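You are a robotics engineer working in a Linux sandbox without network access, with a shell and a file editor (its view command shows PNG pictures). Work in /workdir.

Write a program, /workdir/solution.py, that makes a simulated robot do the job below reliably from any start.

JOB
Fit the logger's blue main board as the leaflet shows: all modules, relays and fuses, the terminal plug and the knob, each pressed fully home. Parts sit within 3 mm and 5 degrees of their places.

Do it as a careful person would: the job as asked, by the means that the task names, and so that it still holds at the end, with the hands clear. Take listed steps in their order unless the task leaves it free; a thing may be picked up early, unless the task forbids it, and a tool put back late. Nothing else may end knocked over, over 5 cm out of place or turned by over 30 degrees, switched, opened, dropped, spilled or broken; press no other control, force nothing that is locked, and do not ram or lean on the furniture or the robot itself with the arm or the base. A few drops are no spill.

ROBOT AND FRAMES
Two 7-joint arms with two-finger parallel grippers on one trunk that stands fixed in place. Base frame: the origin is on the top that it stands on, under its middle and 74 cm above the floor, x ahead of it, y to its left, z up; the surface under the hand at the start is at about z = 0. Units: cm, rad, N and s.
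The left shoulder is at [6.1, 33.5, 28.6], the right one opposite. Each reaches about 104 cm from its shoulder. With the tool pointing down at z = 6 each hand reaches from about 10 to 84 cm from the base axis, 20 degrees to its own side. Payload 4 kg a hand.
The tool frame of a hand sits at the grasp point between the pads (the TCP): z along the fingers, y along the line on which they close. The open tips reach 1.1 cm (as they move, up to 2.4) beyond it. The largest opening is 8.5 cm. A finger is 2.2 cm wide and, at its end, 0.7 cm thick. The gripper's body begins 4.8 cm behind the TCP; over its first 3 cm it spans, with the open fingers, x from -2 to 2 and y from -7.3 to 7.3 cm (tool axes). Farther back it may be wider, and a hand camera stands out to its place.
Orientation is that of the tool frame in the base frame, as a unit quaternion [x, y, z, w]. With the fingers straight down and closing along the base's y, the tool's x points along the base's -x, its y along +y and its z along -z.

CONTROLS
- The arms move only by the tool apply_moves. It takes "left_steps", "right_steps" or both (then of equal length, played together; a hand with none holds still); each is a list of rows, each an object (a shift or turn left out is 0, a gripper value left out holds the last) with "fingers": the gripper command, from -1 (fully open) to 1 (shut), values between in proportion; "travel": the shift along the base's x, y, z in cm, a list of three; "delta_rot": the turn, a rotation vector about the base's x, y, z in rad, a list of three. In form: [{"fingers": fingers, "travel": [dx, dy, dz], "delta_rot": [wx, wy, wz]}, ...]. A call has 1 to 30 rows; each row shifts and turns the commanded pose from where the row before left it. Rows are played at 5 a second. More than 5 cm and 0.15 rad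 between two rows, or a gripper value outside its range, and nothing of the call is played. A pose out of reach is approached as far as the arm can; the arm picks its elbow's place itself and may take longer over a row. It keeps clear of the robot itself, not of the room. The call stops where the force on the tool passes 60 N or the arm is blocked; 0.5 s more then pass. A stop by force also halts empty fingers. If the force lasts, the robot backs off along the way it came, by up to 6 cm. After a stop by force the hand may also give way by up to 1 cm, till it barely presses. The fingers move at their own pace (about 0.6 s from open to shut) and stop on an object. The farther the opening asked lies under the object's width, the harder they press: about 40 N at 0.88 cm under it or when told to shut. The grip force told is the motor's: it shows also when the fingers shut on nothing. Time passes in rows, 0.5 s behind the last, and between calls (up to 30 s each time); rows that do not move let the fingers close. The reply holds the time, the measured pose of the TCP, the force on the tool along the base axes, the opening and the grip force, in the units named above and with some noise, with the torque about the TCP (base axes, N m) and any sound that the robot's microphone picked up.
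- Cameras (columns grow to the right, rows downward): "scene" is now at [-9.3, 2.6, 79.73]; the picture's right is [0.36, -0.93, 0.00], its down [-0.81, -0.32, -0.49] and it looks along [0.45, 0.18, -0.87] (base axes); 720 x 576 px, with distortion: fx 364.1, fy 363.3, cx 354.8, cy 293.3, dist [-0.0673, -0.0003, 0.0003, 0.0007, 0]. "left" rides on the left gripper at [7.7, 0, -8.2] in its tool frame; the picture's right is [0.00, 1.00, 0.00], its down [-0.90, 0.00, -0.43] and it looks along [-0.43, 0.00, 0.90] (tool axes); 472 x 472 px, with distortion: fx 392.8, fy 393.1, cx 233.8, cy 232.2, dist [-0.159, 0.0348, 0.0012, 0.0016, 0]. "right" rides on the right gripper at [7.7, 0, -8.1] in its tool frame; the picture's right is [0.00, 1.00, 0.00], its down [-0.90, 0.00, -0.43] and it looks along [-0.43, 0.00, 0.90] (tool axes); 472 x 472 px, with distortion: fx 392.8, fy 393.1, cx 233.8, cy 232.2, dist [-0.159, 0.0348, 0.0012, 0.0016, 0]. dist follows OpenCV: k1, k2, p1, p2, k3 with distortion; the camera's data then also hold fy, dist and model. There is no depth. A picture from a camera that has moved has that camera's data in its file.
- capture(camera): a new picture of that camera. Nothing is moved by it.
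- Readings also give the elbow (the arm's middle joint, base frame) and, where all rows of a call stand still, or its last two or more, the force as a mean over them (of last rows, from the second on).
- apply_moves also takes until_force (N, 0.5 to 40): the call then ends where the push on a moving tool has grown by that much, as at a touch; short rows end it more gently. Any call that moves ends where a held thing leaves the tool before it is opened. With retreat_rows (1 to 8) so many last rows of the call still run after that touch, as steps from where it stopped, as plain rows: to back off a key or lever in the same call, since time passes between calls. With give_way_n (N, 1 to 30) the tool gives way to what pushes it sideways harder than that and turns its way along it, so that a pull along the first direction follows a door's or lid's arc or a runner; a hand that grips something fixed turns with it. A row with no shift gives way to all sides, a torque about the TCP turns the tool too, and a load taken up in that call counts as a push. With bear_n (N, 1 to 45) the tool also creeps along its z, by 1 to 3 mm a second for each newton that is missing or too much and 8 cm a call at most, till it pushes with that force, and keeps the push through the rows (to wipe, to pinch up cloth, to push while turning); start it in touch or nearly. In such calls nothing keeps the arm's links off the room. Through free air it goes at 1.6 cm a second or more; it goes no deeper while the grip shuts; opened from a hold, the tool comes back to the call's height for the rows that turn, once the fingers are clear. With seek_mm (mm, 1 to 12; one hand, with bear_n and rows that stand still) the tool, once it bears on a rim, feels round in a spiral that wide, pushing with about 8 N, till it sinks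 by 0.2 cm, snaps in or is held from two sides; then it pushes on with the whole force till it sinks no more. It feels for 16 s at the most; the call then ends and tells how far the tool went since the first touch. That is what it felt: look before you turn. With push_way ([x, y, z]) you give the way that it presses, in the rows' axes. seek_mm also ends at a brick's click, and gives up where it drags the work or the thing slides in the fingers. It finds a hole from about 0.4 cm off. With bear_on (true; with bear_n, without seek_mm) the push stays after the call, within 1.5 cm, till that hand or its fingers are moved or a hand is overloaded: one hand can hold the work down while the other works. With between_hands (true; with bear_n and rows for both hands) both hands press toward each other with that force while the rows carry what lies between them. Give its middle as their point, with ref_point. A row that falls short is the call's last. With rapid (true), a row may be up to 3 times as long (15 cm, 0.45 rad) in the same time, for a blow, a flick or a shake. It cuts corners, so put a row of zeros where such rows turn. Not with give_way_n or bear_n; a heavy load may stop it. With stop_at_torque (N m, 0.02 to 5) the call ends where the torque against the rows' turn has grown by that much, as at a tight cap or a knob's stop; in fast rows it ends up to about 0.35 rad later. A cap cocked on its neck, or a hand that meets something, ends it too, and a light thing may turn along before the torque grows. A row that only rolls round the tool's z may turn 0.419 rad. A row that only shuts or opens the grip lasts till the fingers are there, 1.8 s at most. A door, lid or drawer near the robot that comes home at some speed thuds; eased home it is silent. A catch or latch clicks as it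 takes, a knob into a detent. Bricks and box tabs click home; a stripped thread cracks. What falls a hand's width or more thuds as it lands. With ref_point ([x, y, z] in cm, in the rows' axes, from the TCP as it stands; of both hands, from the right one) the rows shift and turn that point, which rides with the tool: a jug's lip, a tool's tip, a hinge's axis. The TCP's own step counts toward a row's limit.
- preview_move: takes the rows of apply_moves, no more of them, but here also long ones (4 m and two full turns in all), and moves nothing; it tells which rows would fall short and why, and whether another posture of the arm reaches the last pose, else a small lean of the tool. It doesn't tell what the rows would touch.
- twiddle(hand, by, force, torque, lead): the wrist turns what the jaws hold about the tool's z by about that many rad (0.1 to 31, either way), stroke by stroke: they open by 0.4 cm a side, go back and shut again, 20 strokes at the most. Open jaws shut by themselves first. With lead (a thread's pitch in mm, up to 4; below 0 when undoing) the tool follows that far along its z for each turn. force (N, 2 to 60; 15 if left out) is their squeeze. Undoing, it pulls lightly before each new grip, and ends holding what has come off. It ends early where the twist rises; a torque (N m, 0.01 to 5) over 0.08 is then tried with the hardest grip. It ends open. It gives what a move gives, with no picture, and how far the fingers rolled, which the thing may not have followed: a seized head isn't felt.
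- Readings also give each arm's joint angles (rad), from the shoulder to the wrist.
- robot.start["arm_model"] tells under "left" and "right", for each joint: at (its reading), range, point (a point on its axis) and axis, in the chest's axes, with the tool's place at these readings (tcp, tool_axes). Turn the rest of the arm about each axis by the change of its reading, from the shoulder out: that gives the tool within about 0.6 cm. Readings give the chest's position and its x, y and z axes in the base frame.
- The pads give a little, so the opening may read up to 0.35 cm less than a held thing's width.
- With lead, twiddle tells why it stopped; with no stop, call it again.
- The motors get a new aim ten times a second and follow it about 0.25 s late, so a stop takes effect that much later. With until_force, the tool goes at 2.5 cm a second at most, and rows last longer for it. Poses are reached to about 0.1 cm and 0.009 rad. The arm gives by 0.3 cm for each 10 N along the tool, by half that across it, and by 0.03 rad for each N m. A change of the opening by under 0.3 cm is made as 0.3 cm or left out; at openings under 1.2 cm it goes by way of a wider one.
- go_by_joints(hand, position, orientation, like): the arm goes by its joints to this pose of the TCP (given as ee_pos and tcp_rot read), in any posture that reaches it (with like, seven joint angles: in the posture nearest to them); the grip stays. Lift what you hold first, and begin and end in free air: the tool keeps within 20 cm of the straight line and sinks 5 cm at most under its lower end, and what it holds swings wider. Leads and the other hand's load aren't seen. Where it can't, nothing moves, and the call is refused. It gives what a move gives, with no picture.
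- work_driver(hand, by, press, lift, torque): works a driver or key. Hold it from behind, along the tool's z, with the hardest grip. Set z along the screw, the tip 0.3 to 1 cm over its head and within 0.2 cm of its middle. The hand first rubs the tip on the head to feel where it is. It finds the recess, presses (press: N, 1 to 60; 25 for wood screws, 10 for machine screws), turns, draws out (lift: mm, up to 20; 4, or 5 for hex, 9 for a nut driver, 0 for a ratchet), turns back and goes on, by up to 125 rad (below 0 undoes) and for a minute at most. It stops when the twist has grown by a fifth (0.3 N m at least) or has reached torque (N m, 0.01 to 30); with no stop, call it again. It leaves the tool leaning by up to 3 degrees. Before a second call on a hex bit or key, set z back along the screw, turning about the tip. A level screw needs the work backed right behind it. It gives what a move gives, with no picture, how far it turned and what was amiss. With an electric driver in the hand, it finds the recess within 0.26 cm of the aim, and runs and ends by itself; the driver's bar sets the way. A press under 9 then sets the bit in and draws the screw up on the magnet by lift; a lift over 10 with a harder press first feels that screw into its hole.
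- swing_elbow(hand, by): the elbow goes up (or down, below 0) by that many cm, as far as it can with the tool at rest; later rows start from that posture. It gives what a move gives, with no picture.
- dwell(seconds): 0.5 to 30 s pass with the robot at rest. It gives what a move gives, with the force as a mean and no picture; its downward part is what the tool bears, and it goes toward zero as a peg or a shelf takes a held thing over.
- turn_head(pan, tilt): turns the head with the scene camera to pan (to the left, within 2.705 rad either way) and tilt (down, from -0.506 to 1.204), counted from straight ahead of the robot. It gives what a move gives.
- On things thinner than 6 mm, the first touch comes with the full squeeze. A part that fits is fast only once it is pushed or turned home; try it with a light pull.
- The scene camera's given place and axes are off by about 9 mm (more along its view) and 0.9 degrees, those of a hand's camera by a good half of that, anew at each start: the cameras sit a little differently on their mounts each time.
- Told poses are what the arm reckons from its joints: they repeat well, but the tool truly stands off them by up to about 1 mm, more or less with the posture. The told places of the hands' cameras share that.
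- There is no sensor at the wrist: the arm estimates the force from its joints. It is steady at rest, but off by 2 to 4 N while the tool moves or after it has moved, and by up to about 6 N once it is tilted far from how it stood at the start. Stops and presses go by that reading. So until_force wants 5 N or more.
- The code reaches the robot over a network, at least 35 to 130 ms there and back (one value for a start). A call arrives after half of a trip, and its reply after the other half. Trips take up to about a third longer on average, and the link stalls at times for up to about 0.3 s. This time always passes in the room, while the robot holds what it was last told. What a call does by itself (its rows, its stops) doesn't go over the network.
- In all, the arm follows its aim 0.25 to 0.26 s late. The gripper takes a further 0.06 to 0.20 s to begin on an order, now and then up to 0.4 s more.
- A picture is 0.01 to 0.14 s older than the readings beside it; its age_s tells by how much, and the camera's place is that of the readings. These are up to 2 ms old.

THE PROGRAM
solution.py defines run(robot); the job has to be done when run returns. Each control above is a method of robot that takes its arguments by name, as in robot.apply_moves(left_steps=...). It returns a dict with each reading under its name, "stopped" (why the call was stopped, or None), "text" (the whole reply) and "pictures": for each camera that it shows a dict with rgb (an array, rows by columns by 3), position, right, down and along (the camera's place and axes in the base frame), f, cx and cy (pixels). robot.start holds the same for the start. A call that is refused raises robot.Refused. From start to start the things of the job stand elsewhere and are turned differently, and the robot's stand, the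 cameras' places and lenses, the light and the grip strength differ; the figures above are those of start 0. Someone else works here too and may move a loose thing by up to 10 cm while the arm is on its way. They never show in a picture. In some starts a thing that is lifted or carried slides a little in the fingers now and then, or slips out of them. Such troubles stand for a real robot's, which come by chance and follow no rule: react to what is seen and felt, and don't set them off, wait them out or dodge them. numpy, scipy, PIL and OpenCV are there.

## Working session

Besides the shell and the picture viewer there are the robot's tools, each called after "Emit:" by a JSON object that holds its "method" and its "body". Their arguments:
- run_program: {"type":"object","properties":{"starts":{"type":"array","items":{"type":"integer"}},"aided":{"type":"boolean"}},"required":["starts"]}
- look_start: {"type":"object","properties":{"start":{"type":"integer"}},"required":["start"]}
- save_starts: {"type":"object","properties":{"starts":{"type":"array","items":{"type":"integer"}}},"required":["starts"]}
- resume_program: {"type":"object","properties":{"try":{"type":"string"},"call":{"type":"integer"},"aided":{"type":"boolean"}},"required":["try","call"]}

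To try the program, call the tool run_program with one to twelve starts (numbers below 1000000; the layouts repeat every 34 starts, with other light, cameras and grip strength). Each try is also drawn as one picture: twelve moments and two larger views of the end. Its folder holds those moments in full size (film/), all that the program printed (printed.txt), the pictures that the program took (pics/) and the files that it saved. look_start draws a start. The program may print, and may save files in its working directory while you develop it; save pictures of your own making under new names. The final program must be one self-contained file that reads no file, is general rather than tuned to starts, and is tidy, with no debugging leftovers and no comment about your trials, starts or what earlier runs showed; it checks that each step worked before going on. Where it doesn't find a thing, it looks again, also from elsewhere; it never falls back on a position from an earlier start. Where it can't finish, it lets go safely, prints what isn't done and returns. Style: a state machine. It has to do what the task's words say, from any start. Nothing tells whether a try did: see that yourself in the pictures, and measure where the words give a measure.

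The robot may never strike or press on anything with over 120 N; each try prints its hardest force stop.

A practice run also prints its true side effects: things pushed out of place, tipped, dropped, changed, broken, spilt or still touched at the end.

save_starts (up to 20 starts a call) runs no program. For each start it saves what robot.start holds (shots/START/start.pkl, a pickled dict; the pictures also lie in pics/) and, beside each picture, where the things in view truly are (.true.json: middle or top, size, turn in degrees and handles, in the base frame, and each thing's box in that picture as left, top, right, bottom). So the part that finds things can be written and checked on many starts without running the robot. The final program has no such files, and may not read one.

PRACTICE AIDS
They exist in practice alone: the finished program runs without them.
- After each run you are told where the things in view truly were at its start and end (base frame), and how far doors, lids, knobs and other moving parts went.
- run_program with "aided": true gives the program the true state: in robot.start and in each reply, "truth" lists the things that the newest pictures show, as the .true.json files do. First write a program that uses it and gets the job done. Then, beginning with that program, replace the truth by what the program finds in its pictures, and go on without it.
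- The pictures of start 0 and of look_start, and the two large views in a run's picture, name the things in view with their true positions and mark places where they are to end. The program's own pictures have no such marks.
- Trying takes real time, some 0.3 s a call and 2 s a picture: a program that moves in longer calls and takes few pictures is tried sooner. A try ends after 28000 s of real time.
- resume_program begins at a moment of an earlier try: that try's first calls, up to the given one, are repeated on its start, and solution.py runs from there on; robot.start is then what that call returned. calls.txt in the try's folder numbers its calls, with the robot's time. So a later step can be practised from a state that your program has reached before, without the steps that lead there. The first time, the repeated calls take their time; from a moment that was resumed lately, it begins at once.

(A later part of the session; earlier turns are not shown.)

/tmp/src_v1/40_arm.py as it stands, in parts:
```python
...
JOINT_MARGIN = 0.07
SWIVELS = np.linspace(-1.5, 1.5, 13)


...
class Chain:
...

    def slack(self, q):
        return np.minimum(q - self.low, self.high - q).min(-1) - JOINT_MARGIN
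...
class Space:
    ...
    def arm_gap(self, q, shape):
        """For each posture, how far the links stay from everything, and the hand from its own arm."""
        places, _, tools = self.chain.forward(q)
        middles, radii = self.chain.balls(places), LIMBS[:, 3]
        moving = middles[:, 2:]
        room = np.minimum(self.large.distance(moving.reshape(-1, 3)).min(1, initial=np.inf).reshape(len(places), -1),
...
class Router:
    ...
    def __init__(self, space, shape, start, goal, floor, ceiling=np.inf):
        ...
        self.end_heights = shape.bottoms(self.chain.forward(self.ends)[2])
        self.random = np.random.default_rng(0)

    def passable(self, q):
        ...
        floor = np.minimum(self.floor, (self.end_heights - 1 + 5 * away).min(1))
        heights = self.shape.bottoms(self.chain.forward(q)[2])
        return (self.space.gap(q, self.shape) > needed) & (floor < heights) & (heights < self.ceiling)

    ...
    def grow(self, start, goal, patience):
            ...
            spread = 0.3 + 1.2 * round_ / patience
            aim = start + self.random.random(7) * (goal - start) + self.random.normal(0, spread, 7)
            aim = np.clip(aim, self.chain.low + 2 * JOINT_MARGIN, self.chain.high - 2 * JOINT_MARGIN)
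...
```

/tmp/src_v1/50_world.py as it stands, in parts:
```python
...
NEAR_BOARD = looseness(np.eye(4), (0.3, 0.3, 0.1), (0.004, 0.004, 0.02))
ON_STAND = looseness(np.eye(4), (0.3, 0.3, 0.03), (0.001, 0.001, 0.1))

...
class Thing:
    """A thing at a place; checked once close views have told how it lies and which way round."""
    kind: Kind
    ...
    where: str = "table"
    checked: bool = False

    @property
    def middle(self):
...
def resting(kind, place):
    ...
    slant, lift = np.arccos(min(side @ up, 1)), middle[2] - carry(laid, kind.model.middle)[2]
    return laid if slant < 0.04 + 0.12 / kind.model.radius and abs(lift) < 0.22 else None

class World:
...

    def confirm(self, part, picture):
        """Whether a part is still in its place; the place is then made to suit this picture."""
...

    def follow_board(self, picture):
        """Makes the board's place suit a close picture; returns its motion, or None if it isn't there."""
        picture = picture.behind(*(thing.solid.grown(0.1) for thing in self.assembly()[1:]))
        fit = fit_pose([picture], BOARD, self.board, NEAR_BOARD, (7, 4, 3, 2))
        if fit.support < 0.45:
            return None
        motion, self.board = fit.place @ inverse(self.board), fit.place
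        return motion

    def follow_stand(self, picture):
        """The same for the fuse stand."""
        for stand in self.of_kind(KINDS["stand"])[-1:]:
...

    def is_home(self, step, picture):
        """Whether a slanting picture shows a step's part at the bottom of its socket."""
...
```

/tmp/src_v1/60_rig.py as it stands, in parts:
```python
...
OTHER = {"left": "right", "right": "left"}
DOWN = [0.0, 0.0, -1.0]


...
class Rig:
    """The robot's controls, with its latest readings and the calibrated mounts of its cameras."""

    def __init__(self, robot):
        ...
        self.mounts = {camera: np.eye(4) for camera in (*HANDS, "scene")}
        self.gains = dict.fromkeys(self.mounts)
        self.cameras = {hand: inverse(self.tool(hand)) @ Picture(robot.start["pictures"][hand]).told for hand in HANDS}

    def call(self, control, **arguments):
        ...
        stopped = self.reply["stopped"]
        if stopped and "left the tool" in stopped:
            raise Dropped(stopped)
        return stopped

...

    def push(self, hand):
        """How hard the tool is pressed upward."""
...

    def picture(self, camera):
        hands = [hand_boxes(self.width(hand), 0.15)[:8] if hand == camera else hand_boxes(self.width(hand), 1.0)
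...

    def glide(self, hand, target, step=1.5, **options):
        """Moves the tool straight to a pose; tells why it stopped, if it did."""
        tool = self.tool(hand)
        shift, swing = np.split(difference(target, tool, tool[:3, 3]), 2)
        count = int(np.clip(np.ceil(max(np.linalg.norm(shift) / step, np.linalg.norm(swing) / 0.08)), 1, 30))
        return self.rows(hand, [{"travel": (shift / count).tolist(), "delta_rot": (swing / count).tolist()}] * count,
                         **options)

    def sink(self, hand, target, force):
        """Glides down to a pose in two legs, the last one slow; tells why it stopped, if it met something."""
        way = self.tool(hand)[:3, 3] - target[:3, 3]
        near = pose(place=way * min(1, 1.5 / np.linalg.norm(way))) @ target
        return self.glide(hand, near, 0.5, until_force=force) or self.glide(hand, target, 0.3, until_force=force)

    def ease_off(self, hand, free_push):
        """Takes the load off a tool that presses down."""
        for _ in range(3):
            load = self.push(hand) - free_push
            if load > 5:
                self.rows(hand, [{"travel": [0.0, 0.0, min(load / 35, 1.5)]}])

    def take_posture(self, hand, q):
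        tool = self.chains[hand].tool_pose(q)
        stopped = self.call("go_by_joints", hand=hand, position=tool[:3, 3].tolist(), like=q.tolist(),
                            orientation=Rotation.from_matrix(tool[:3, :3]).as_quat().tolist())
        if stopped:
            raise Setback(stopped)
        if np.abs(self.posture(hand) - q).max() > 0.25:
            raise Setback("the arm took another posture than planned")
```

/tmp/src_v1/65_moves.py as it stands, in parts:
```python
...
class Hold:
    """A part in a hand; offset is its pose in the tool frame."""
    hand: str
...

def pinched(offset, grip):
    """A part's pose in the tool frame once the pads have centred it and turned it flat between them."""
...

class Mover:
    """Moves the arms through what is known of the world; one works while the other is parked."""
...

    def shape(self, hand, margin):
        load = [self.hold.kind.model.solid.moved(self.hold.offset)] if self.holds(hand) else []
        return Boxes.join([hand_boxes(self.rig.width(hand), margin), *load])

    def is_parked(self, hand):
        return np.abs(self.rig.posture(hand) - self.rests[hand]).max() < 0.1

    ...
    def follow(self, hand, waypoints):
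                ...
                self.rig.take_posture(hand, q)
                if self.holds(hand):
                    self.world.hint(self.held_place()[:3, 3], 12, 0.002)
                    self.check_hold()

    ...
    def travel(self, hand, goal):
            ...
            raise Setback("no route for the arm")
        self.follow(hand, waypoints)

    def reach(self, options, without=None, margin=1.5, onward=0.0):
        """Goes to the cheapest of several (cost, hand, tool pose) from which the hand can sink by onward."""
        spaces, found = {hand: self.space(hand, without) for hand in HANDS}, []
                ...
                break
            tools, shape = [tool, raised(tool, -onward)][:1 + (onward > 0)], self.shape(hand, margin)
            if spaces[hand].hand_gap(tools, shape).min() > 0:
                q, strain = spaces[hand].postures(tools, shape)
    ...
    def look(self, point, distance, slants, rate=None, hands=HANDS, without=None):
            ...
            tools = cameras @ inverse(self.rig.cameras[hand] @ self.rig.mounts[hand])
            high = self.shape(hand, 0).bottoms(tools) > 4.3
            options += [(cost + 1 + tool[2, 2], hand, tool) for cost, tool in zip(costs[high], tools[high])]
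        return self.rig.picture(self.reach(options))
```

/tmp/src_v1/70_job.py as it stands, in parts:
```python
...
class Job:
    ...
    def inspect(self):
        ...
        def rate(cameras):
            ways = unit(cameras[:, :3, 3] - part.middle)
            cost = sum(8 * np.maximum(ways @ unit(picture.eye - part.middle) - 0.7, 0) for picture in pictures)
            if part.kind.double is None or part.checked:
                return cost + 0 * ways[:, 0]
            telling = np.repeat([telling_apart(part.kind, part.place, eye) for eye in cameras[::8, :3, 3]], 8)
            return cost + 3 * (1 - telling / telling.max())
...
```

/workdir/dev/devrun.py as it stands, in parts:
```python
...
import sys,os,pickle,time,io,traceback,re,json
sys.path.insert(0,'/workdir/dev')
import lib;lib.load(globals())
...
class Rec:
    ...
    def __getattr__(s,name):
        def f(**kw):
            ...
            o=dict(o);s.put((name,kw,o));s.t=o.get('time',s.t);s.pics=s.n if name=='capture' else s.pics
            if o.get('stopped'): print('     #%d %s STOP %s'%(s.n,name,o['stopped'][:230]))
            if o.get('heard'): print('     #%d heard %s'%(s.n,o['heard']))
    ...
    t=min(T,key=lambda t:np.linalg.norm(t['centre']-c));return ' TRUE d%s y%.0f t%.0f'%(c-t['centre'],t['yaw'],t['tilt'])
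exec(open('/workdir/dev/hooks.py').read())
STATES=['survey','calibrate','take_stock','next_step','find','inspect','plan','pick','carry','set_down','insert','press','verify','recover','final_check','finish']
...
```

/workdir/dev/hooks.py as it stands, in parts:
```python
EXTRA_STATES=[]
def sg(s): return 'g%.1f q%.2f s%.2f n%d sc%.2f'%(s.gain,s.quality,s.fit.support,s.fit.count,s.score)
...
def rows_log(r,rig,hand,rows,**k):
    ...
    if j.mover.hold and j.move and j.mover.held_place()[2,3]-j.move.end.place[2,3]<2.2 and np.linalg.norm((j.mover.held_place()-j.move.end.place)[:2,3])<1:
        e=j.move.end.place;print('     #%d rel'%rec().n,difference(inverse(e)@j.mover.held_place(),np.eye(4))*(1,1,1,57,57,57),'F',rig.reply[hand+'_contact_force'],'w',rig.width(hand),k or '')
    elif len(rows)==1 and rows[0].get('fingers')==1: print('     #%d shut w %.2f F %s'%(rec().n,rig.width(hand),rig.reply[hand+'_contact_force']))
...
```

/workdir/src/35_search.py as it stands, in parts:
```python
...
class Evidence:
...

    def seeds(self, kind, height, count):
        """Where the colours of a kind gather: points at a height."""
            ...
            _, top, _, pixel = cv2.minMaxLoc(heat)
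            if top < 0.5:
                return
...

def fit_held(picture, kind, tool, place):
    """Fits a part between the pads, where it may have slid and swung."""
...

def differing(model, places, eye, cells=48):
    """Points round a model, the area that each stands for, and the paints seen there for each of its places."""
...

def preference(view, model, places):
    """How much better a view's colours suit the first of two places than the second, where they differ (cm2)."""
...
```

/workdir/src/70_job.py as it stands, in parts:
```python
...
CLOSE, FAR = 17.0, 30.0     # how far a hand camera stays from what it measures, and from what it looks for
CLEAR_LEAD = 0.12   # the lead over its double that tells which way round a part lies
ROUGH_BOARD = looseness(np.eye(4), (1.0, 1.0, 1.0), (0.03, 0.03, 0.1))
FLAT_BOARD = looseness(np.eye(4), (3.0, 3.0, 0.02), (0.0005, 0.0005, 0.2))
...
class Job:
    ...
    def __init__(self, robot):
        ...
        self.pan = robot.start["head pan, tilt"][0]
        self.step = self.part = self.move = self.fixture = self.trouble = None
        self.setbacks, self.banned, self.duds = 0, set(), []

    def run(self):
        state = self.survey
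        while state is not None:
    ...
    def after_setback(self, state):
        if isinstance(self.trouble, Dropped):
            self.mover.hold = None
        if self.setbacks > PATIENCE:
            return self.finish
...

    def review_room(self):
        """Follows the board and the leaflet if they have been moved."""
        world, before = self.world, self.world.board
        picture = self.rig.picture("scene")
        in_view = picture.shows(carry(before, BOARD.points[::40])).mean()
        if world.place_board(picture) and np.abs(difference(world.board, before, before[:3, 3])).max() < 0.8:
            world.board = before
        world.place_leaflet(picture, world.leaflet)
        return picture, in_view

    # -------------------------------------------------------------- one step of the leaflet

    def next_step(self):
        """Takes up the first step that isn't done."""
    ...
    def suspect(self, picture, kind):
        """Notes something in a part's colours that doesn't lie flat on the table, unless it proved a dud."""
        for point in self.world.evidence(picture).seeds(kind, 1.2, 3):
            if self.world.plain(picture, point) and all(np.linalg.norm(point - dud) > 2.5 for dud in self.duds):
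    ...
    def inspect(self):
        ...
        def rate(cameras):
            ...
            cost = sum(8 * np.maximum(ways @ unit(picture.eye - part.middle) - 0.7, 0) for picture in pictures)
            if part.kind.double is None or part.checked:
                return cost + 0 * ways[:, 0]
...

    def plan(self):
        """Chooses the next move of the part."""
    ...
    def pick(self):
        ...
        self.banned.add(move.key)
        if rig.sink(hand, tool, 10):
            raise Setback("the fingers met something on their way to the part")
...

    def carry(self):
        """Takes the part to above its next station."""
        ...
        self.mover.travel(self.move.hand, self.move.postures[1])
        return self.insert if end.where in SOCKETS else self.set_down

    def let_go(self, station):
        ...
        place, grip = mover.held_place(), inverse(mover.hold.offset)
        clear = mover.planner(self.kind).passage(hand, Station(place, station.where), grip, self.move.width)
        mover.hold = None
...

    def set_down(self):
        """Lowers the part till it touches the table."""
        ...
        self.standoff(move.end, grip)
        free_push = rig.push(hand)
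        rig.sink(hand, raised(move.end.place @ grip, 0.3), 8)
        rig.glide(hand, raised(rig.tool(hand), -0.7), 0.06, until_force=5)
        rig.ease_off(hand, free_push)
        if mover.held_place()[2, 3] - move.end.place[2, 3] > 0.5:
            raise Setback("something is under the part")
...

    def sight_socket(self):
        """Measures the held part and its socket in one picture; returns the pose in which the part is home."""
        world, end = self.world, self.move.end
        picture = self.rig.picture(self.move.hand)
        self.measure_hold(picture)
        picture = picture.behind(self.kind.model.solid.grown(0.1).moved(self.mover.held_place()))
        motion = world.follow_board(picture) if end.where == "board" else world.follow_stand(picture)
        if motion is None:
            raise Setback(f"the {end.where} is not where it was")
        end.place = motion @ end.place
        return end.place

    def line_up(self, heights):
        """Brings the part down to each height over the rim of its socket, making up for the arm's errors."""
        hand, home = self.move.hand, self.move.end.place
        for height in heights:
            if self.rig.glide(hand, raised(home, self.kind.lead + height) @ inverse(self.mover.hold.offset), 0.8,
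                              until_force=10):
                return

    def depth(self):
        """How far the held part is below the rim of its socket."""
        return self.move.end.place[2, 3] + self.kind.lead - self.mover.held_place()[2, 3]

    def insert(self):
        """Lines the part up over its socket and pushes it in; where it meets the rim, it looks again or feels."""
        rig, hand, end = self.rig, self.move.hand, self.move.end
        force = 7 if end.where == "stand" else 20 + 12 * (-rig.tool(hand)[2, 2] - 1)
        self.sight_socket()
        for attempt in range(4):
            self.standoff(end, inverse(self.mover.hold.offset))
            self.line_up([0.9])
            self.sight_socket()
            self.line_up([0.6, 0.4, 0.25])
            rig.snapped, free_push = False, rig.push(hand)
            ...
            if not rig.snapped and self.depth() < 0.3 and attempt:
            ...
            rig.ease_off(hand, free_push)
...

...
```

```bash
cd /workdir; export OMP_NUM_THREADS=1 OPENBLAS_NUM_THREADS=1; cat > /tmp/e.py <<'E'
import sys,re;sys.path.insert(0,'/workdir/dev')
from sub import sub
def between(f,a,b,new):
    f='/workdir/'+f;s=open(f).read();i=s.index(a);j=s.index(b,i) if b else len(s);open(f,'w').write(s[:i]+new+s[j:])
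# ---- rig
f='src/60_rig.py'
sub(f,'DOWN = [0.0, 0.0, -1.0]\n','GIVE = 0.033        # how far the arm gives for each newton\n')
sub(f,'''    """The robot's controls, with its latest readings and the calibrated mounts of its cameras."""''',
'''    """The robot's controls, with its latest readings, the commanded tool poses (aims) and the cameras' mounts."""''')
sub(f,'''        self.gains = dict.fromkeys(self.mounts)
''','''        self.gains = dict.fromkeys(self.mounts)
        self.aims = {hand: self.tool(hand) for hand in HANDS}
''')
sub(f,'''        if stopped and "left the tool" in stopped:
            raise Dropped(stopped)
''','''        if stopped:
            self.aims = {hand: self.tool(hand) for hand in HANDS}
            if "left the tool" in stopped:
                raise Dropped("it has slipped out of the fingers")
''')
between(f,'    def push(self, hand):','    def picture(','''    def stands_as(self, hand, q):
        """Whether the joints of an arm are where a posture puts them."""
        places = self.chains[hand].forward([self.posture(hand), q])[0]
        return np.linalg.norm(places[0] - places[1], axis=1).max() < 4 and np.abs(self.posture(hand) - q)[3:].max() < 0.3

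''')
between(f,'    def glide(',None,'''    def glide(self, hand, target, step=1.5, **options):
        """Moves the tool straight to a pose; tells why it stopped, if it did."""
        start = self.aims[hand]
        way = difference(target, start, start[:3, 3])
        shift, swing = way[:3], way[3:]
        count = int(np.clip(np.ceil(max(np.linalg.norm(shift) / step, np.linalg.norm(swing) / 0.08)), 1, 30))
        stopped = self.rows(hand, [{"travel": (shift / count).tolist(), "delta_rot": (swing / count).tolist()}] * count,
                            **options)
        if not stopped:
            self.aims[hand] = target
        elif "row's line" in stopped:
            done = (self.tool(hand) - start)[:3, 3] @ shift / max(shift @ shift, 1e-6)
            self.aims[hand] = nudge(np.r_[shift * done, swing * np.clip(done, 0, 1)], start[:3, 3]) @ start
        return stopped

    def rise(self, hand, height, step=1.5, **options):
        return self.glide(hand, raised(self.aims[hand], height), step, **options)

    def sink(self, hand, target, force):
        """Glides down to a pose in two legs, the last one slow, unless it meets something; tells how far it is off."""
        way = self.aims[hand][:3, 3] - target[:3, 3]
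        near = pose(place=way * min(1, 1.5 / np.linalg.norm(way))) @ target
        if not self.glide(hand, near, 0.5, until_force=force):
            self.glide(hand, target, 0.3, until_force=force)
        return np.linalg.norm((self.tool(hand) - target)[:3, 3])

    def ease_off(self, hand):
        """Takes the load off a tool that presses down."""
        lag = (self.tool(hand) - self.aims[hand])[2, 3]
        if lag > 0.08:
            self.rise(hand, lag)

    def take_posture(self, hand, q):
        tool = self.chains[hand].tool_pose(q)
        stopped = self.call("go_by_joints", hand=hand, position=tool[:3, 3].tolist(), like=q.tolist(),
                            orientation=Rotation.from_matrix(tool[:3, :3]).as_quat().tolist())
        if stopped:
            raise Setback(stopped)
        self.aims[hand] = tool
        if not self.stands_as(hand, q):
            raise Setback("the arm took another posture than planned")
''')
# ---- arm
f='src/40_arm.py'
sub(f,'''SWIVELS = np.linspace(-1.5, 1.5, 13)
''','''SWIVELS = np.linspace(-1.38, 1.38, 13)
RANDOM = np.random.default_rng(0)
''')
sub(f,'        self.random = np.random.default_rng(0)\n','')
s=open('/workdir/'+f).read().replace('self.random.','RANDOM.');open('/workdir/'+f,'w').write(s)
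sub(f,'''    def slack(self, q):''','''    def elbow_lift(self, places):
        """How far the elbow stands above the line from shoulder to wrist."""
        line, upper = unit(places[:, 5] - self.shoulder), places[:, 3] - self.shoulder
        return upper[:, 2] - (upper * line).sum(1) * line[:, 2]

    def slack(self, q):''')
sub(f,'''        heights = self.shape.bottoms(self.chain.forward(q)[2])
        return (self.space.gap(q, self.shape) > needed) & (floor < heights) & (heights < self.ceiling)''',
'''        places, _, tools = self.chain.forward(q)
        heights, upright = self.shape.bottoms(tools), (self.chain.elbow_lift(places) > 1) | (away.min(1) < 0.3)
        return (self.space.gap(q, self.shape) > needed) & (floor < heights) & (heights < self.ceiling) & upright''')
# ---- search
f='src/35_search.py'
between(f,'def fit_held(','def differing(','''def fit_held(picture, kind, tool, place, spread):
    """Fits a part between the pads near a place that is known within a spread, and farther off if it has slid."""
    def fit(start, spread, swing, reaches):
        prior = looseness(tool, (spread, 0.06, spread), (0.01, swing, 0.01))
        return fit_pose([picture], kind.model, start, prior, reaches, None)

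    near = fit(place, spread, 0.03, (6, 4, 3, 2, 2))
    if near.support > 0.6:
        return near
    pads = carry(tool, (0, 0, 1.5))
    down = unit(tool[:3, 1] * tool[2, 1] - EZ)
    starts = [nudge(np.r_[down * drop + np.cross(down, tool[:3, 1]) * aside, tool[:3, 1] * swing], pads) @ place
              for drop in (-0.3, 0, 0.3, 0.6, 0.9, 1.3) for aside in (-0.3, 0, 0.3) for swing in (-0.4, -0.2, 0, 0.2, 0.4)]
    rough = sorted((fit(start, 0.15, 0.1, (5,)) for start in starts), key=lambda found: -found.support)
    far = max((fit(found.place, 0.2, 0.1, (5, 3, 2, 2)) for found in rough[:6]), key=lambda found: found.support)
    return far if far.support > near.support + 0.12 and far.count > 0.8 * near.count else near


''')
between(f,'def preference(',None,'''def preference(view, kind, place):
    """How much better a view's colours suit a place than its double, where the two differ (cm2)."""
    picture = view.picture
    points, area, paints = differing(kind.model, (place, place @ kind.double), picture.eye, 120)
    telling = (paints[0] != paints[1]) & lookup(picture, view.seen, points) & picture.shows(points)
    codes, backdrop = (lookup(picture, image, points[telling]) for image in (view.codes, view.backdrop))
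    misfits = [np.array([misfit_table(paint)[code] if paint >= 0 else behind
                         for paint, code, behind in zip(shown[telling], codes, backdrop)]) for shown in paints]
    return area * np.clip(misfits[1] - misfits[0], -TELLING, TELLING).sum()


def solder_preference(view, kind, place):
    """The same for the upright display, from the lengths of its two rows of solder dots."""
    picture, (spacing, long, short), total = view.picture, KEYS["display"], 0.0
    along = np.arange(-3.3, 3.3, 0.04)
    zones = [np.abs(along) < short / 2 - 0.1, np.abs(np.abs(along) - (long + short) / 4) < (long - short) / 4 - 0.12,
             np.abs(along) > long / 2 + 0.25]
    for side in (1, -1):
        points = carry(place, [[(x, side * spacing + y, CARD_TOP + 0.03) for x in along] for y in (0, -0.07, 0.07)])
        free = kind.model.boxes.moved(place).entry(picture.eye, points[0] - picture.eye).min(1) > 1
        if (free & picture.shows(points[0])).mean() > 0.95:
            red = picture.sample(picture.project(points))[..., 0].max(0)
            dotted, doubtful, bare = (red[zone].mean() for zone in zones)
            total += side * np.clip(doubtful - (dotted + bare) / 2, -abs(dotted - bare), abs(dotted - bare)) / 6
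    return total


def lead_over_double(views, kind, place, double):
    """How much better the views suit a fitted place than its double, which is fitted too; 1 is a clear lead."""
    judge = solder_preference if kind is KINDS["display"] and place[2, 2] > 0.8 else preference
    return sum(judge(view, kind, place) - judge(view, kind, double) for view in views) / 2
''')
# ---- world
f='src/50_world.py'
sub(f,'''    """A thing at a place; checked once close views have told how it lies and which way round."""''',
'''    """A thing at a place; lead is how sure it is that it doesn't lie the other way round."""''')
sub(f,'    checked: bool = False\n','    checked: bool = False\n    lead: float = 0.0\n')
sub(f,'abs(lift) < 0.22 else None','lift < 0.45 else None')
sub(f,'slant < 0.04 + 0.12 / kind.model.radius and','slant < 0.04 + 0.16 / kind.model.radius and')
between(f,'    def confirm(','    def follow_board(','''    def on_board(self, part):
        return BOARD.hull.moved(self.board).distance(part.middle)[0, 0] < 1.5

    def confirm(self, part, picture):
        """Whether a part is still in its place; the place is then made to suit this picture."""
        if self.on_board(part):
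            self.follow_board(picture)
        view = self.evidence(picture, part)
        sighting = examine([view], part.kind, part.place, STILL_THERE if part.where == "table" else STILL_PROPPED)
        if sighting.fit.support < 0.35 or view.judge(part.kind, sighting.place).quality < 0:
            return False
        part.place = sighting.place
        return True

    def settle(self, part, step, pictures):
        """Tells what a measured part rests on."""
        part.checked, part.where, laid = True, "propped", resting(part.kind, part.place)
        if laid is not None:
            flat = Thing(part.kind, fit_pose(pictures, part.kind.model, laid, ON_TABLE, (4, 3, 2, 2)).place)
            if not any(flat.overlaps(other, 0.2) for other in self.things(part)):
                part.place, part.where = flat.place, "table"
        for station in self.goals(step) + self.slots(part.kind):
            off = difference(part.place, station.place, station.place[:3, 3])
            if np.hypot(*off[:2]) < 0.3 and off[2] < part.kind.lead - 0.25 and np.linalg.norm(off[3:]) < 0.27:
                part.where = station.where

    def fit_board(self, picture):
        """The board's pose as a close picture shows it, or None."""
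        picture = picture.behind(*(thing.solid.grown(0.1) for thing in self.things()[1:]))
        fit = fit_pose([picture], BOARD, self.board, NEAR_BOARD, (7, 4, 3, 2))
        return fit.place if fit.support > 0.45 and fit.count > 60 else None

    def register(self, picture):
        """Makes a close picture's camera suit the board's place."""
        if (shown := self.fit_board(picture)) is not None:
            picture.pose = self.board @ inverse(shown) @ picture.pose

''')
between(f,'    def follow_board(','    def follow_stand(','''    def follow_board(self, picture):
        """Makes the board's place, with all on it, suit a close picture; returns its motion, or None."""
        if (shown := self.fit_board(picture)) is None:
            return None
        motion = shown @ inverse(self.board)
        for thing in filter(self.on_board, self.loose):
            thing.place = motion @ thing.place
        self.board = shown
        return motion

''')
between(f,'    def is_home(',None,'''    def height_over_seat(self, step, picture, part=None):
        """How far above its home a slanting picture shows a step's part in its socket, or None if it isn't there."""
        kind, seat = KINDS[STEPS[step][0]], self.seat(step)
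        others = [thing for thing in self.things(part) if not np.allclose(thing.place, seat)]
        view = Evidence(picture.behind(BOARD.solid.moved(self.board).grown(-0.1), *(t.solid for t in others[1:])),
                        self.seen(picture), others)
        prior = looseness(seat, (0.02, 0.02, 0.5), (0.03, 0.03, 0.02))
        found = [examine([view], kind, raised(seat, height), prior, backdrop=None) for height in (0, kind.lead / 2, kind.lead)]
        best = max(found, key=lambda sighting: sighting.fit.support)
        return (best.place - seat)[2, 3] if best.fit.support > 0.5 and best.gain > 0 else None

    def measure(self, part, pictures):
        """Fits a part freely in several pictures; returns the sighting, and its lead over the part's double."""
        kind, views = part.kind, [self.evidence(picture, part) for picture in pictures]
        sighting = examine(views, kind, part.place, ANYWHERE)
        if sighting.score < 0.7:
            points = [min(view.seeds(kind, part.middle[2], 3), key=lambda point: np.linalg.norm(point - part.middle),
                          default=part.middle) for view in views]
            eyes = np.array([picture.eye for picture in pictures])
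            other = search(views, kind, crossing(eyes, unit(points - eyes)), ANYWHERE)
            sighting = max(sighting, other, key=lambda sighting: sighting.merit)
        if kind.double is None:
            return sighting, np.inf
        double = examine(views, kind, sighting.place @ kind.double, ANYWHERE)
        lead = lead_over_double(views, kind, sighting.place, double.place)
        for sign, found in ((1, sighting), (-1, double)):
            lead += sign * part.lead * (np.linalg.norm(difference(found.place, part.place)[3:]) < 0.6)
        return (sighting, lead) if lead > 0 else (double, -lead)
''')
sub(f,'''ON_STAND =''','''STILL_THERE = looseness(np.eye(4), (0.2, 0.2, 0.07), (0.001, 0.001, 0.1))
STILL_PROPPED = looseness(np.eye(4), (0.15, 0.15, 0.15), (0.01, 0.01, 0.03))
ON_STAND =''')
# ---- moves
f='src/65_moves.py'
between(f,'    """A part in a hand; offset','def pinched','''    """A part in a hand. Offset is its pose in the tool frame; it is known to lie within a spread of the anchor."""
    hand: str
    part: Thing
    width: float
    offset: np.ndarray
    anchor: np.ndarray
    spread: float = 0.15


''')
sub(f,'self.hold.kind.model.solid.moved(self.hold.offset)','self.hold.part.kind.model.solid.moved(self.hold.offset)')
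sub(f,'''    def shape(self, hand, margin):''','''    def shape(self, hand, margin, width=None):''')
sub(f,'hand_boxes(self.rig.width(hand), margin), *load','hand_boxes(width or self.rig.width(hand), margin), *load')
sub(f,'return np.abs(self.rig.posture(hand) - self.rests[hand]).max() < 0.1','return self.rig.stands_as(hand, self.rests[hand])')
sub(f,'''                if self.holds(hand):
                    self.world.hint(self.held_place()[:3, 3], 12, 0.002)
                    self.check_hold()''','''                if self.holds(hand):
                    self.check_hold()''')
sub(f,'def reach(self, options, without=None, margin=1.5, onward=0.0):','def reach(self, options, width, without=None, margin=1.5, onward=0.0):')
sub(f,'''from which the hand can sink by onward."""''','''with room for an opening and to sink onward."""''')
sub(f,'self.shape(hand, margin)\n            if spaces','self.shape(hand, margin, max(width, self.rig.width(hand)))\n            if spaces')
sub(f,'''                self.follow(hand, waypoints)
                return hand''','''                self.follow(hand, waypoints)
                self.rig.open(hand, width)
                return hand''')
sub(f,'self.shape(hand, 0).bottoms(tools) > 4.3','hand_boxes(FULL_OPENING, 0).bottoms(tools) > 4.3')
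sub(f,'self.reach(options))','self.reach(options, FULL_OPENING))')
# ---- job
f='src/70_job.py'
sub(f,'''CLEAR_LEAD = 0.12   # the lead over its double that tells which way round a part lies
''','''CLEAR_LEAD = 1.0    # the lead over its double that tells which way round a part lies
FEELING, SEATING, PRESSING = 7.0, 20.0, 34.0    # forces
WIGGLE = [radius * level(2 * np.pi * k / count) for radius, count in ((0.1, 8), (0.19, 12)) for k in range(count)]
''')
sub(f,'''        self.setbacks, self.banned, self.duds = 0, set(), []

    def run''','''        self.setbacks, self.banned, self.duds = 0, set(), []
        self.misses, self.pressed, self.reviewed = 0, False, False

    def run''')
sub(f,'self.move = self.fixture = self.trouble','self.move = self.trouble')
sub(f,'''        if isinstance(self.trouble, Dropped):
            self.mover.hold = None
''','''        if isinstance(self.trouble, Dropped) and self.mover.hold:
            for reach, worth in ((5, 0.3), (12, 0.03), (22, 0.005)):
                self.world.hint(self.mover.held_place()[:3, 3], reach, worth)
            self.mover.hold = None
''')
between(f,'    def review_room(','    # -------------------------------------------------------------- one step','''    def review_room(self):
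        """Follows the board and the leaflet if they have been moved."""
        world, before = self.world, self.world.board
        picture = self.rig.picture("scene")
        bare = picture.behind(*(thing.solid for thing in world.things()[1:]))
        fit = fit_pose([bare], BOARD, before, ON_TABLE, (3, 2, 2))
        if fit.support < 0.45 or np.linalg.norm(difference(fit.place, before, before[:3, 3]) * (1, 1, 1, 0, 0, 10)) > 0.4:
            sighting = world.place_board(picture)
            if sighting and (sighting.fit.support < 0.45 or sighting.fit.count < max(300, fit.count)):
                world.board = before
        world.place_leaflet(picture, world.leaflet)

''')
sub(f,'''        self.setbacks, self.banned, self.duds = 0, set(), []
        return self.final''','''        self.setbacks, self.banned, self.duds, self.misses = 0, set(), [], 0
        return self.final''')
sub(f,'seeds(kind, 1.2, 3):','seeds(kind, 1.2, 3, 1.0):')
sub('src/35_search.py','def seeds(self, kind, height, count):','def seeds(self, kind, height, count, least=0.5):')
sub('src/35_search.py','if top < 0.5:','if top < least:')
between(f,'            if part.kind.double is None or part.checked:','    def plan(','''            if part.kind.double is None or part.lead > CLEAR_LEAD:
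                return cost + 0 * ways[:, 0]
            telling = np.repeat([telling_apart(part.kind, part.place, eye) for eye in cameras[::8, :3, 3]], 8)
            return cost + 3 * (1 - telling / telling.max())

        def look(*arguments):
            pictures.append(self.mover.look(part.middle, *arguments, without=part))
            if world.on_board(part):
                world.register(pictures[-1])

        look(CLOSE + 3, (0, 0.3, 0.6), lambda cameras: 3 + 3 * cameras[:, 2, 2])
        world.observe(pictures[0], None if part.where == "table" else part)
        if part not in world.loose:
            raise Setback("it is no longer where it was")
        for _ in range(3):
            look(CLOSE, (0.5, 0.8, 1.1), rate)
            sighting, lead = world.measure(part, pictures)
            if sighting.score < LIKELY or lead > CLEAR_LEAD:
                break
        if sighting.score < LIKELY:
            self.duds.append(part.middle)
            world.forget(part)
            world.hint(part.middle, 11, 0.02)
            raise Setback("it can't be made out")
        part.place, part.lead = sighting.place, min(lead, 2 * CLEAR_LEAD)
        world.settle(part, self.step, pictures)
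        return self.press if part.where == "board" else self.plan

''')
between(f,'        if rig.sink(hand, tool, 10):','    def carry(','''        if rig.sink(hand, tool, 10) > 0.3:
            raise Setback("the fingers met something on their way to the part")
        rig.open(hand, 0)
        if not -0.4 < rig.width(hand) - move.width < 0.25:
            rig.open(hand, move.width + GAPE)
            raise Setback("the fingers did not close on the part")
        offset = pinched(inverse(rig.tool(hand)) @ part.place, move.grip)
        mover.hold = Hold(hand, part, rig.width(hand), offset, offset)
        world.forget(part)
        if rig.rise(hand, STANDOFF):
            raise Setback("the part would not lift")
        self.measure_hold(rig.picture(hand))
        self.banned.discard(move.key)
        return self.carry

    def measure_hold(self, picture):
        """Follows the part in the fingers."""
        hold, tool = self.mover.hold, self.rig.tool(self.mover.hold.hand)
        self.mover.check_hold()
        fit = fit_held(picture, self.kind, tool, tool @ hold.anchor, hold.spread)
        if fit.support < 0.3:
            raise Setback("the part is not in the fingers as it should be")
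        hold.offset = inverse(tool) @ fit.place
        if np.linalg.norm(difference(hold.offset, hold.anchor, hold.anchor[:3, 3]) * (1, 1, 1, 3, 3, 3)) > 0.3:
            hold.anchor, hold.spread = hold.offset, Hold.spread

''')
sub(f,'return self.insert if end.where in SOCKETS else self.set_down','return self.line_up if end.where in SOCKETS else self.set_down')
between(f,'        mover.hold = None\n        self.part = Thing','    def set_down(','''        self.part = Thing(self.kind, station.place, station.where, True, mover.hold.part.lead)
        self.world.loose.append(self.part)
        mover.hold, self.pressed = None, False
        rig.open(hand, self.move.width + GAPE)
        rig.glide(hand, raised(rig.aims[hand], STANDOFF) if clear is None else clear, 1.0)

''')
between(f,'        free_push = rig.push(hand)\n        rig.sink(hand, raised(move.end','        if mover.held_place()[2, 3] - move','''        if rig.sink(hand, raised(move.end.place @ grip, 0.3), 8) < 0.15:
            rig.rise(hand, -0.8, 0.06, until_force=5)
        rig.ease_off(hand)
''')
between(f,'    def sight_socket(','    # -------------------------------------------------------------- setbacks','''    def sight_socket(self):
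        """Measures the held part and its socket in one picture."""
        world, end = self.world, self.move.end
        picture = self.rig.picture(self.move.hand)
        self.measure_hold(picture)
        picture = picture.behind(self.kind.model.solid.grown(0.1).moved(self.mover.held_place()))
        motion = world.follow_board(picture) if end.where == "board" else world.follow_stand(picture)
        if motion is None:
            raise Setback(f"the {end.where} is not where it was")
        end.place = motion @ end.place

    def steer(self, depth, aside=(0, 0, 0), step=0.8, **options):
        """Sends the held part to a depth below the rim of its socket."""
        place = raised(self.move.end.place @ pose(place=aside), self.kind.lead - depth)
        return self.rig.glide(self.move.hand, place @ inverse(self.mover.hold.offset), step, **options)

    def in_socket(self):
        """Where the held part is: across its socket, and below the rim."""
        x, y, z = (inverse(self.move.end.place) @ self.mover.held_place())[:3, 3]
        return np.array([x, y, 0.0]), self.kind.lead - z

    def line_up(self):
        """Brings the part over its socket and measures both again from there."""
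        if self.in_socket()[1] > -2:
            self.rig.rise(self.move.hand, self.in_socket()[1] + 1.2)
        self.sight_socket()
        self.standoff(self.move.end, inverse(self.mover.hold.offset))
        if self.steer(-0.8, until_force=10):
            raise Setback("something is in the way over the socket")
        self.sight_socket()
        self.steer(-0.35, until_force=FEELING)
        self.rig.snapped = False
        return self.insert

    def touch_rim(self):
        """Corrects the held part's pose along the line of sight, now that it is known to stand on the rim."""
        hold, depth = self.mover.hold, self.in_socket()[1]
        sight = unit(hold.offset[:3, 3] - (self.rig.cameras[hold.hand] @ self.rig.mounts[hold.hand])[:3, 3])
        rise = min(self.rig.tool(hold.hand)[2, :3] @ sight, -0.5)
        hold.offset = hold.anchor = pose(place=sight * depth / rise) @ hold.offset
        hold.spread = 0.04

    def wiggle(self):
        """Slides the part about on the rim under a light load; tells where it sank in, or None."""
        self.steer(-0.15)
        for aside in (np.zeros(3), *WIGGLE):
            self.steer(FEELING * GIVE, aside, 0.2)
            across, depth = self.in_socket()
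            if depth > 0.13:
                return across
        return None

    def insert(self):
        """Feels the part into its socket and pushes it down."""
        rig, hand, end, lead = self.rig, self.move.hand, self.move.end, self.kind.lead
        self.steer(lead, step=0.08, until_force=FEELING)
        across, depth = self.in_socket()
        if depth < 0.55 * lead and not rig.snapped:
            if abs(depth) < 0.4:
                self.touch_rim()
            across = self.wiggle()
        if across is not None:
            for force in (FEELING,) if end.where == "stand" else (SEATING, 1.4 * SEATING):
                if not rig.snapped:
                    self.steer(lead + force * GIVE, across, 0.1, until_force=force)
            across, depth = self.in_socket()
            if rig.snapped or (depth > 0.55 * lead and np.linalg.norm(across) < 0.35):
                rig.ease_off(hand)
                self.let_go(end)
                return self.inspect if end.where == "stand" else self.verify
        self.misses += 1
        if self.misses % 2:
            return self.line_up
        self.banned.add(self.move.key)
        self.mover.hold.part.lead = -CLEAR_LEAD * (self.misses % 4 == 0)
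        raise Setback("the part does not go into its socket")

    def press(self):
        """Pushes the part home from above with the shut fingers."""
        rig, model = self.rig, self.kind.model
        top = self.world.seat(self.step) @ pose(place=(self.kind.clasps[0].frame[0, 3], 0, model.high[2]))
        tools = [(3 * abs(lean) + (quarter % 2 == 0), top @ pose(turn(EZ * quarter * np.pi / 2) @ turn(EY * lean))
                  @ FINGERS_DOWN @ pose(place=-EZ * tip_reach(0))) for quarter in range(4) for lean in (0, -0.3, 0.3)]
        hand = self.mover.reach([(cost, hand, raised(tool, 4)) for cost, tool in tools for hand in HANDS],
                                0, self.part, 0.1, 3.6)
        rig.snapped, self.pressed = False, True
        rig.rise(hand, -3.0, until_force=10)
        rig.rise(hand, -1.3 - PRESSING * GIVE, 0.1, until_force=PRESSING)
        rig.rise(hand, 5.0)
        return self.verify

    def verify(self):
        """Measures how the part sits on the board; it is home once it is down and has snapped or been pressed."""
        world, seat = self.world, self.world.seat(self.step)
        for _ in range(2):
            picture = self.mover.look(carry(seat, self.kind.model.middle), CLOSE, (0.75, 0.95), without=self.part,
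                                      rate=lambda cameras: 3 * RANDOM.random(len(cameras)) * _)
            if world.follow_board(picture) is None:
                raise Setback("the board is not where it was")
            height = world.height_over_seat(self.step, picture, self.part)
            if height is not None and height < 0.2 and (self.rig.snapped or self.pressed):
                world.forget(self.part)
                world.fitted.add(self.step)
                return self.next_step
            if height is not None and height < self.kind.lead - 0.25 and not self.pressed:
                return self.press
        raise Setback("the part is not home")

''')
sub(f,'self.rig.glide(hand, raised(tool, 7.5 - height), 1.0, until_force=25)','self.rig.glide(hand, raised(tool, 7.5 - height), 1.0)')
sub(f,'mover.planner(hold.kind)','mover.planner(self.kind)')
between(f,'    def final_check(','        undone =','''    def final_check(self):
        """Looks over the whole board from two sides and presses again what doesn't show as home."""
        world, doubtful, eyes = self.world, set(world.fitted), []
        while doubtful and len(eyes) < 3 and not self.reviewed:
            picture = self.mover.look(world.board[:3, 3] + 3 * EZ, 24, (0.6, 0.8), lambda cameras: sum(
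                np.maximum(30 - np.linalg.norm(cameras[:, :3, 3] - eye, axis=1), 0) / 4 for eye in eyes))
            eyes.append(picture.eye)
            world.follow_board(picture)
            heights = {step: world.height_over_seat(step, picture) for step in doubtful}
            doubtful = {step for step, height in heights.items() if height is None or height > 0.22}
        if self.reviewed or not doubtful:
            return self.finish
        self.reviewed = True
        world.fitted -= doubtful
        world.loose += [Thing(KINDS[STEPS[step][0]], world.seat(step), "board", True, CLEAR_LEAD) for step in doubtful]
        return self.next_step

    def finish(self):
        """Lets go, takes the hands away and tells what is left undone."""
        rig, mover = self.rig, self.mover
        try:
            if mover.hold:
                hand = mover.hold.hand
                rig.sink(hand, raised(rig.tool(hand), -mover.shape(hand, 0).moved(rig.tool(hand)).bottom()), FEELING)
                mover.hold = None
                rig.open(hand, min(rig.width(hand) + GAPE, FULL_OPENING))
            self.back_off()
            mover.park(*HANDS)
        except Setback as setback:
            print(f"The arms could not be parked: {setback}.")
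''')
f='dev/hooks.py'
sub(f,"EXTRA_STATES=[]","EXTRA_STATES=['line_up']")
s=open('/workdir/'+f).read()
s=re.sub(r"after\(World,'is_home'.*\n","after(World,'height_over_seat',lambda r,w,step,p,*a:print('   height',step,r if r is None else '%.2f'%r,' | '.join('%.2f '%(x.place-w.seat(step))[2,3]+sg(x) for x in EXM[-3:]),'pic',rec().pics))\nEXM=[]\nafter(None,'examine',lambda r,*a,**k:EXM.__setitem__(slice(None),EXM[-2:]+[r]))\nafter(Job,'touch_rim',lambda r,j:print('   rim'))\n",s)
s=s.replace("rig.width(hand),k or '')","rig.width(hand),'%.0fN'%k['until_force'] if k else '')").replace("(1,1,1,57,57,57),'F'","(1,1,1,57,57,57),'F'")
open('/workdir/'+f,'w').write(s)
sub('dev/devrun.py',"o['stopped'][:230]","o['stopped'].replace('the force on the tool changed by as much as was asked','FORCE').replace(\"; the commanded pose now lies on the row's line, as far along as the tool got\",'')[:200]")
E
python3 /tmp/e.py; python3 -c "
import sys;sys.path.insert(0,'dev');import devrun"; grep -n 'push(\|DOWN\b\|hold.kind\|\.checked' src/*.py | cut -c1-170
```

```text
src/50_world.py:162:                elif sighting.score > SURE and not thing.checked:
src/50_world.py:188:        part.checked, part.where, laid = True, "propped", resting(part.kind, part.place)
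src/70_job.py:11:FINGERS_DOWN = pose(turn(EY * np.pi))
src/70_job.py:184:        self.part = min(self.world.of_kind(self.kind), key=lambda thing: (not thing.checked, thing.where != "table"))
src/70_job.py:395:                  @ FINGERS_DOWN @ pose(place=-EZ * tip_reach(0))) for quarter in range(4) for lean in (0, -0.3, 0.3)]
```

```bash
cd /workdir; export OMP_NUM_THREADS=1 OPENBLAS_NUM_THREADS=1; cat > /tmp/e.py <<'E'
import sys,re;sys.path.insert(0,'/workdir/dev')
from sub import sub
f='src/70_job.py'
sub(f,'''        world, seat = self.world, self.world.seat(self.step)
        for _ in range(2):
            picture = self.mover.look(carry(seat, self.kind.model.middle), CLOSE, (0.75, 0.95), without=self.part,
                                      rate=lambda cameras: 3 * RANDOM.random(len(cameras)) * _)
''','''        world, pictures, middle = self.world, [], carry(self.world.seat(self.step), self.kind.model.middle)
        while len(pictures) < 2:
            picture = self.mover.look(middle, CLOSE, (0.75, 0.95), sameness(pictures, middle), without=self.part)
            pictures.append(picture)
''')
sub(f,'''        world, doubtful, eyes = self.world, set(world.fitted), []
        while doubtful and len(eyes) < 3 and not self.reviewed:
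            picture = self.mover.look(world.board[:3, 3] + 3 * EZ, 24, (0.6, 0.8), lambda cameras: sum(
                np.maximum(30 - np.linalg.norm(cameras[:, :3, 3] - eye, axis=1), 0) / 4 for eye in eyes))
            eyes.append(picture.eye)
''','''        world, pictures = self.world, []
        doubtful, middle = set(world.fitted), world.board[:3, 3] + 3 * EZ
        while doubtful and len(pictures) < 4 and not self.reviewed:
            picture = self.mover.look(middle, 22, (0.55, 0.75), sameness(pictures, middle))
            pictures.append(picture)
''')
sub(f,'''            ways = unit(cameras[:, :3, 3] - part.middle)
            cost = sum(8 * np.maximum(ways @ unit(picture.eye - part.middle) - 0.7, 0) for picture in pictures)
            if part.kind.double is None or part.lead > CLEAR_LEAD:
                return cost + 0 * ways[:, 0]
''','''            cost = sameness(pictures, part.middle)(cameras)
            if part.kind.double is None or part.lead > CLEAR_LEAD:
                return cost
''')
sub('src/65_moves.py','''class Mover:''','''def sameness(pictures, point):
    """The cost of camera poses that would show a point from the same side as earlier pictures do."""
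    sides = np.reshape([unit(picture.eye - point) for picture in pictures], (-1, 3))
    return lambda cameras: 8 * np.maximum(unit(cameras[:, :3, 3] - point) @ sides.T - 0.6, 0).sum(1)


class Mover:''')
E
python3 /tmp/e.py
cat > dev/lib.py <<'E'
import glob,os
def load(ns,upto='99'):
    for f in sorted(glob.glob(os.environ.get('SRC','/workdir/src')+'/*.py')):
        if os.path.basename(f)[:2]<=upto: exec(compile(open(f).read(),f,'exec'),ns)
E
cat > dev/use_dev.sh <<'E'
rm -rf /workdir/frozen; cp -r /workdir/src /workdir/frozen
printf 'import sys,os\nos.environ["SRC"]="/workdir/frozen"\nsys.path.insert(0,"/workdir/dev")\nfrom devrun import run\n' > /workdir/solution.py
E
cat > dev/t_home.py <<'E'
import sys;sys.path.insert(0,'/workdir/dev')
from replay import *
run_=int(sys.argv[1]);log=readlog(run_)
def pic_at(job,i):
    j=max(k for k in range(i) if not isinstance(log[k][2],str) and log[k][0]!='capture');job.rig.reply=log[j][2];job.rig.robot.r.n=i-1;job.rig.robot.n=i-1
    return job.rig.picture(log[i][1]['camera'])
for n,name,pics,b in checkpoints(folder(run_)):
    if name=='verify':
        job,_=job_at(run_,n,name,1e9,log)
        i=next(i for i in range(n+1,len(log)) if log[i][0]=='capture');p=pic_at(job,i);t=time.time()
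        job.world.fit_board(p) is None and print('no board');job.world.board=job.world.fit_board(p);job.world.height_over_seat(job.step,p,job.part)
        if job.step<9: print('  next:',end='');job.world.height_over_seat(job.step+1,p,job.part)
    if name=='inspect' and n<560:
        job,_=job_at(run_,n,name,1e9,log);ii=[i for i in range(n+1,len(log)) if log[i][0]=='capture'][:2]
        if log[ii[1]][1]['camera']!='scene': job.world.measure(job.part,[pic_at(job,i) for i in ii])
E
python3 dev/t_home.py 13 | cut -c1-200
```

```text
   measure display (35.46 26.15 0.01 y10.2 t0.9) g87.2 q0.56 s0.72 n911 sc0.64 lead 7.27 TRUE d[-0.03  0.14  0.04] y10 t0 pic 96
   height 0 0.57 -0.04 g0.9 q-0.05 s0.29 n166 sc0.12 | 0.44 g21.8 q0.26 s0.31 n177 sc0.28 | 0.57 g32.2 q0.41 s0.54 n323 sc0.48 pic 134
  next:   height 1 None 0.06 g-11.2 q-1.00 s0.28 n45 sc-0.75 | 0.23 g-11.2 q-1.00 s0.23 n35 sc-0.75 | 0.64 g-9.7 q-1.00 s0.20 n29 sc-0.75 pic 134
   measure display (32.22 8.33 2.05 y94.6 t1.4) g104.9 q0.66 s0.53 n691 sc0.60 lead 10.92 TRUE d[-0.    0.13 -0.02] y95 t0 pic 142
   height 0 -0.04 -0.04 g44.6 q0.59 s0.91 n534 sc0.75 | -0.05 g44.6 q0.59 s0.91 n533 sc0.75 | 0.04 g41.6 q0.53 s0.72 n423 sc0.62 pic 169
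  next:   height 1 None -0.18 g-33.0 q-1.43 s0.25 n107 sc-1.18 | 0.63 g-25.7 q-1.11 s0.19 n91 sc-0.86 | 0.74 g-24.2 q-1.05 s0.21 n97 sc-0.80 pic 169
   measure controller (38.87 47.80 -0.05 y-140.7 t0.1) g71.8 q0.64 s0.72 n719 sc0.68 lead 23.67 TRUE d[-0.03 -0.   -0.07] y-141 t0 pic 175
   height 1 -0.10 -0.10 g17.4 q-0.25 s0.77 n305 sc0.00 | 0.29 g10.4 q-0.40 s0.31 n120 sc-0.15 | 0.72 g5.5 q-0.51 s0.38 n160 sc-0.26 pic 203
  next:   height 2 None -0.02 g-8.0 q-0.56 s0.20 n51 sc-0.31 | 0.41 g-8.0 q-0.56 s0.14 n33 sc-0.31 | 0.72 g-7.8 q-0.58 s0.18 n40 sc-0.33 pic 203
   measure driver (37.85 -36.13 -0.13 y-69.6 t0.4) g48.9 q0.64 s0.62 n641 sc0.63 lead 8.68 TRUE d[-0.15  0.06 -0.19] y-69 t0 pic 221
   height 2 -0.04 -0.04 g15.7 q0.08 s0.79 n574 sc0.33 | 0.29 g11.7 q-0.06 s0.62 n446 sc0.19 | 0.63 g9.2 q-0.20 s0.46 n275 sc0.05 pic 248
  next:   height 3 None -0.10 g-19.7 q-0.98 s0.15 n39 sc-0.73 | 0.38 g-20.1 q-1.02 s0.18 n48 sc-0.77 | 0.57 g-20.4 q-1.04 s0.23 n62 sc-0.79 pic 248
   measure shunt (25.04 -19.19 -0.02 y108.7 t0.3) g38.5 q0.81 s0.68 n289 sc0.75 lead 5.75 TRUE d[-0.07  0.1  -0.05] y109 t0 pic 255
   height 3 -0.10 -0.10 g13.5 q0.15 s0.79 n155 sc0.40 | 0.20 g8.9 q-0.06 s0.36 n70 sc0.15 | 0.87 g1.4 q-0.33 s0.38 n81 sc-0.08 pic 291
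  next:   height 4 None -0.04 g-37.7 q-1.05 s0.19 n43 sc-0.80 | 0.72 g-33.8 q-1.08 s0.28 n63 sc-0.83 | 0.88 g-33.3 q-1.08 s0.31 n69 sc-0.83 pic 291
   measure relay (32.83 -28.32 0.95 y-168.3 t89.0) g63.7 q0.91 s0.67 n295 sc0.79 lead 2.91 TRUE d[-0.07  0.18 -0.12] y-168 t90 pic 297
   height 4 -0.02 -0.01 g10.7 q-0.24 s0.77 n157 sc0.01 | -0.02 g10.7 q-0.23 s0.78 n159 sc0.02 | 0.90 g-0.5 q-0.44 s0.35 n80 sc-0.19 pic 330
  next:   height 5 None 0.01 g-22.6 q-1.32 s0.14 n29 sc-1.07 | 0.35 g-23.0 q-1.32 s0.10 n21 sc-1.07 | 0.70 g-23.4 q-1.38 s0.11 n22 sc-1.13 pic 330
   measure relay (9.00 -19.08 0.88 y-140.5 t90.0) g65.8 q0.83 s0.73 n366 sc0.78 lead 4.17 TRUE d[ 0.06  0.12 -0.22] y-140 t90 pic 342
   measure relay (16.91 -20.83 0.80 y-114.5 t90.7) g66.9 q0.89 s0.62 n282 sc0.75 lead 1.20 TRUE d[-0.05 -0.03 -0.33] y-114 t90 pic 367
   height 5 -0.06 -0.06 g6.8 q-0.57 s0.80 n156 sc-0.32 | 0.36 g3.9 q-0.57 s0.56 n115 sc-0.32 | 0.32 g3.5 q-0.61 s0.54 n112 sc-0.36 pic 402
  next:   height 6 None 0.00 g-0.1 q-1.00 s0.00 n0 sc-0.75 | 0.30 g0.0 q-1.00 s0.00 n0 sc-0.75 | 0.60 g0.0 q-1.00 s0.00 n0 sc-0.75 pic 402
   measure red fuse (25.43 20.34 0.21 y-80.5 t88.8) g14.2 q0.78 s0.88 n295 sc0.83 lead inf TRUE d[-0.    0.08  0.03] y-80 t88 pic 409
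   height 6 -0.04 -0.05 g3.7 q0.44 s0.75 n90 sc0.60 | -0.04 g3.7 q0.44 s0.76 n91 sc0.60 | 0.28 g2.3 q0.24 s0.30 n41 sc0.27 pic 440
  next:   height 7 None -0.02 g-4.8 q-0.72 s0.48 n55 sc-0.47 | -0.03 g-4.8 q-0.72 s0.46 n52 sc-0.47 | 0.64 g-3.8 q-0.61 s0.41 n56 sc-0.36 pic 440
   measure blue fuse (7.16 6.65 0.11 y139.3 t88.3) g17.8 q0.97 s0.82 n277 sc0.89 lead inf TRUE d[-0.02 -0.03 -0.07] y140 t88 pic 449
   height 7 -0.03 -0.03 g0.1 q-0.11 s0.63 n76 sc0.14 | -0.03 g0.1 q-0.11 s0.64 n77 sc0.14 | 0.33 g-1.5 q-0.29 s0.22 n30 sc-0.04 pic 476
  next:   height 8 None -0.30 g-6.8 q-0.48 s0.26 n54 sc-0.23 | 0.29 g-9.6 q-0.79 s0.27 n53 sc-0.54 | 0.97 g-13.1 q-1.02 s0.32 n71 sc-0.77 pic 476
   measure plug (39.60 -16.77 0.67 y-58.4 t90.5) g34.1 q0.94 s0.58 n240 sc0.76 lead 3.10 TRUE d[-0.07  0.03 -0.14] y-58 t90 pic 483
   measure plug (21.99 -20.83 -0.10 y-45.2 t5.1) g20.8 q0.76 s0.54 n209 sc0.65 lead 2.87 TRUE d[-0.08  0.2  -0.16] y-45 t0 pic 513
   height 8 None 0.07 g5.7 q0.04 s0.25 n53 sc0.15 | 0.42 g6.4 q0.13 s0.44 n105 sc0.29 | 0.88 g6.1 q0.21 s0.40 n96 sc0.30 pic 548
  next:   height 9 None 0.04 g-6.7 q-0.46 s0.22 n39 sc-0.21 | 0.34 g-6.2 q-0.43 s0.23 n42 sc-0.18 | 1.22 g-4.9 q-0.33 s0.09 n15 sc-0.12 pic 548
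   measure knob (32.29 -18.90 -0.18 y114.5 t0.9) g18.4 q0.71 s0.62 n221 sc0.67 lead 16.96 TRUE d[-0.12  0.11 -0.24] y-103 t0 pic 557
   height 9 -0.11 -0.11 g6.6 q0.29 s0.75 n162 sc0.52 | 0.65 g-0.2 q-0.33 s0.43 n75 sc-0.08 | 1.50 g-4.8 q-0.74 s0.40 n51 sc-0.49 pic 591
```

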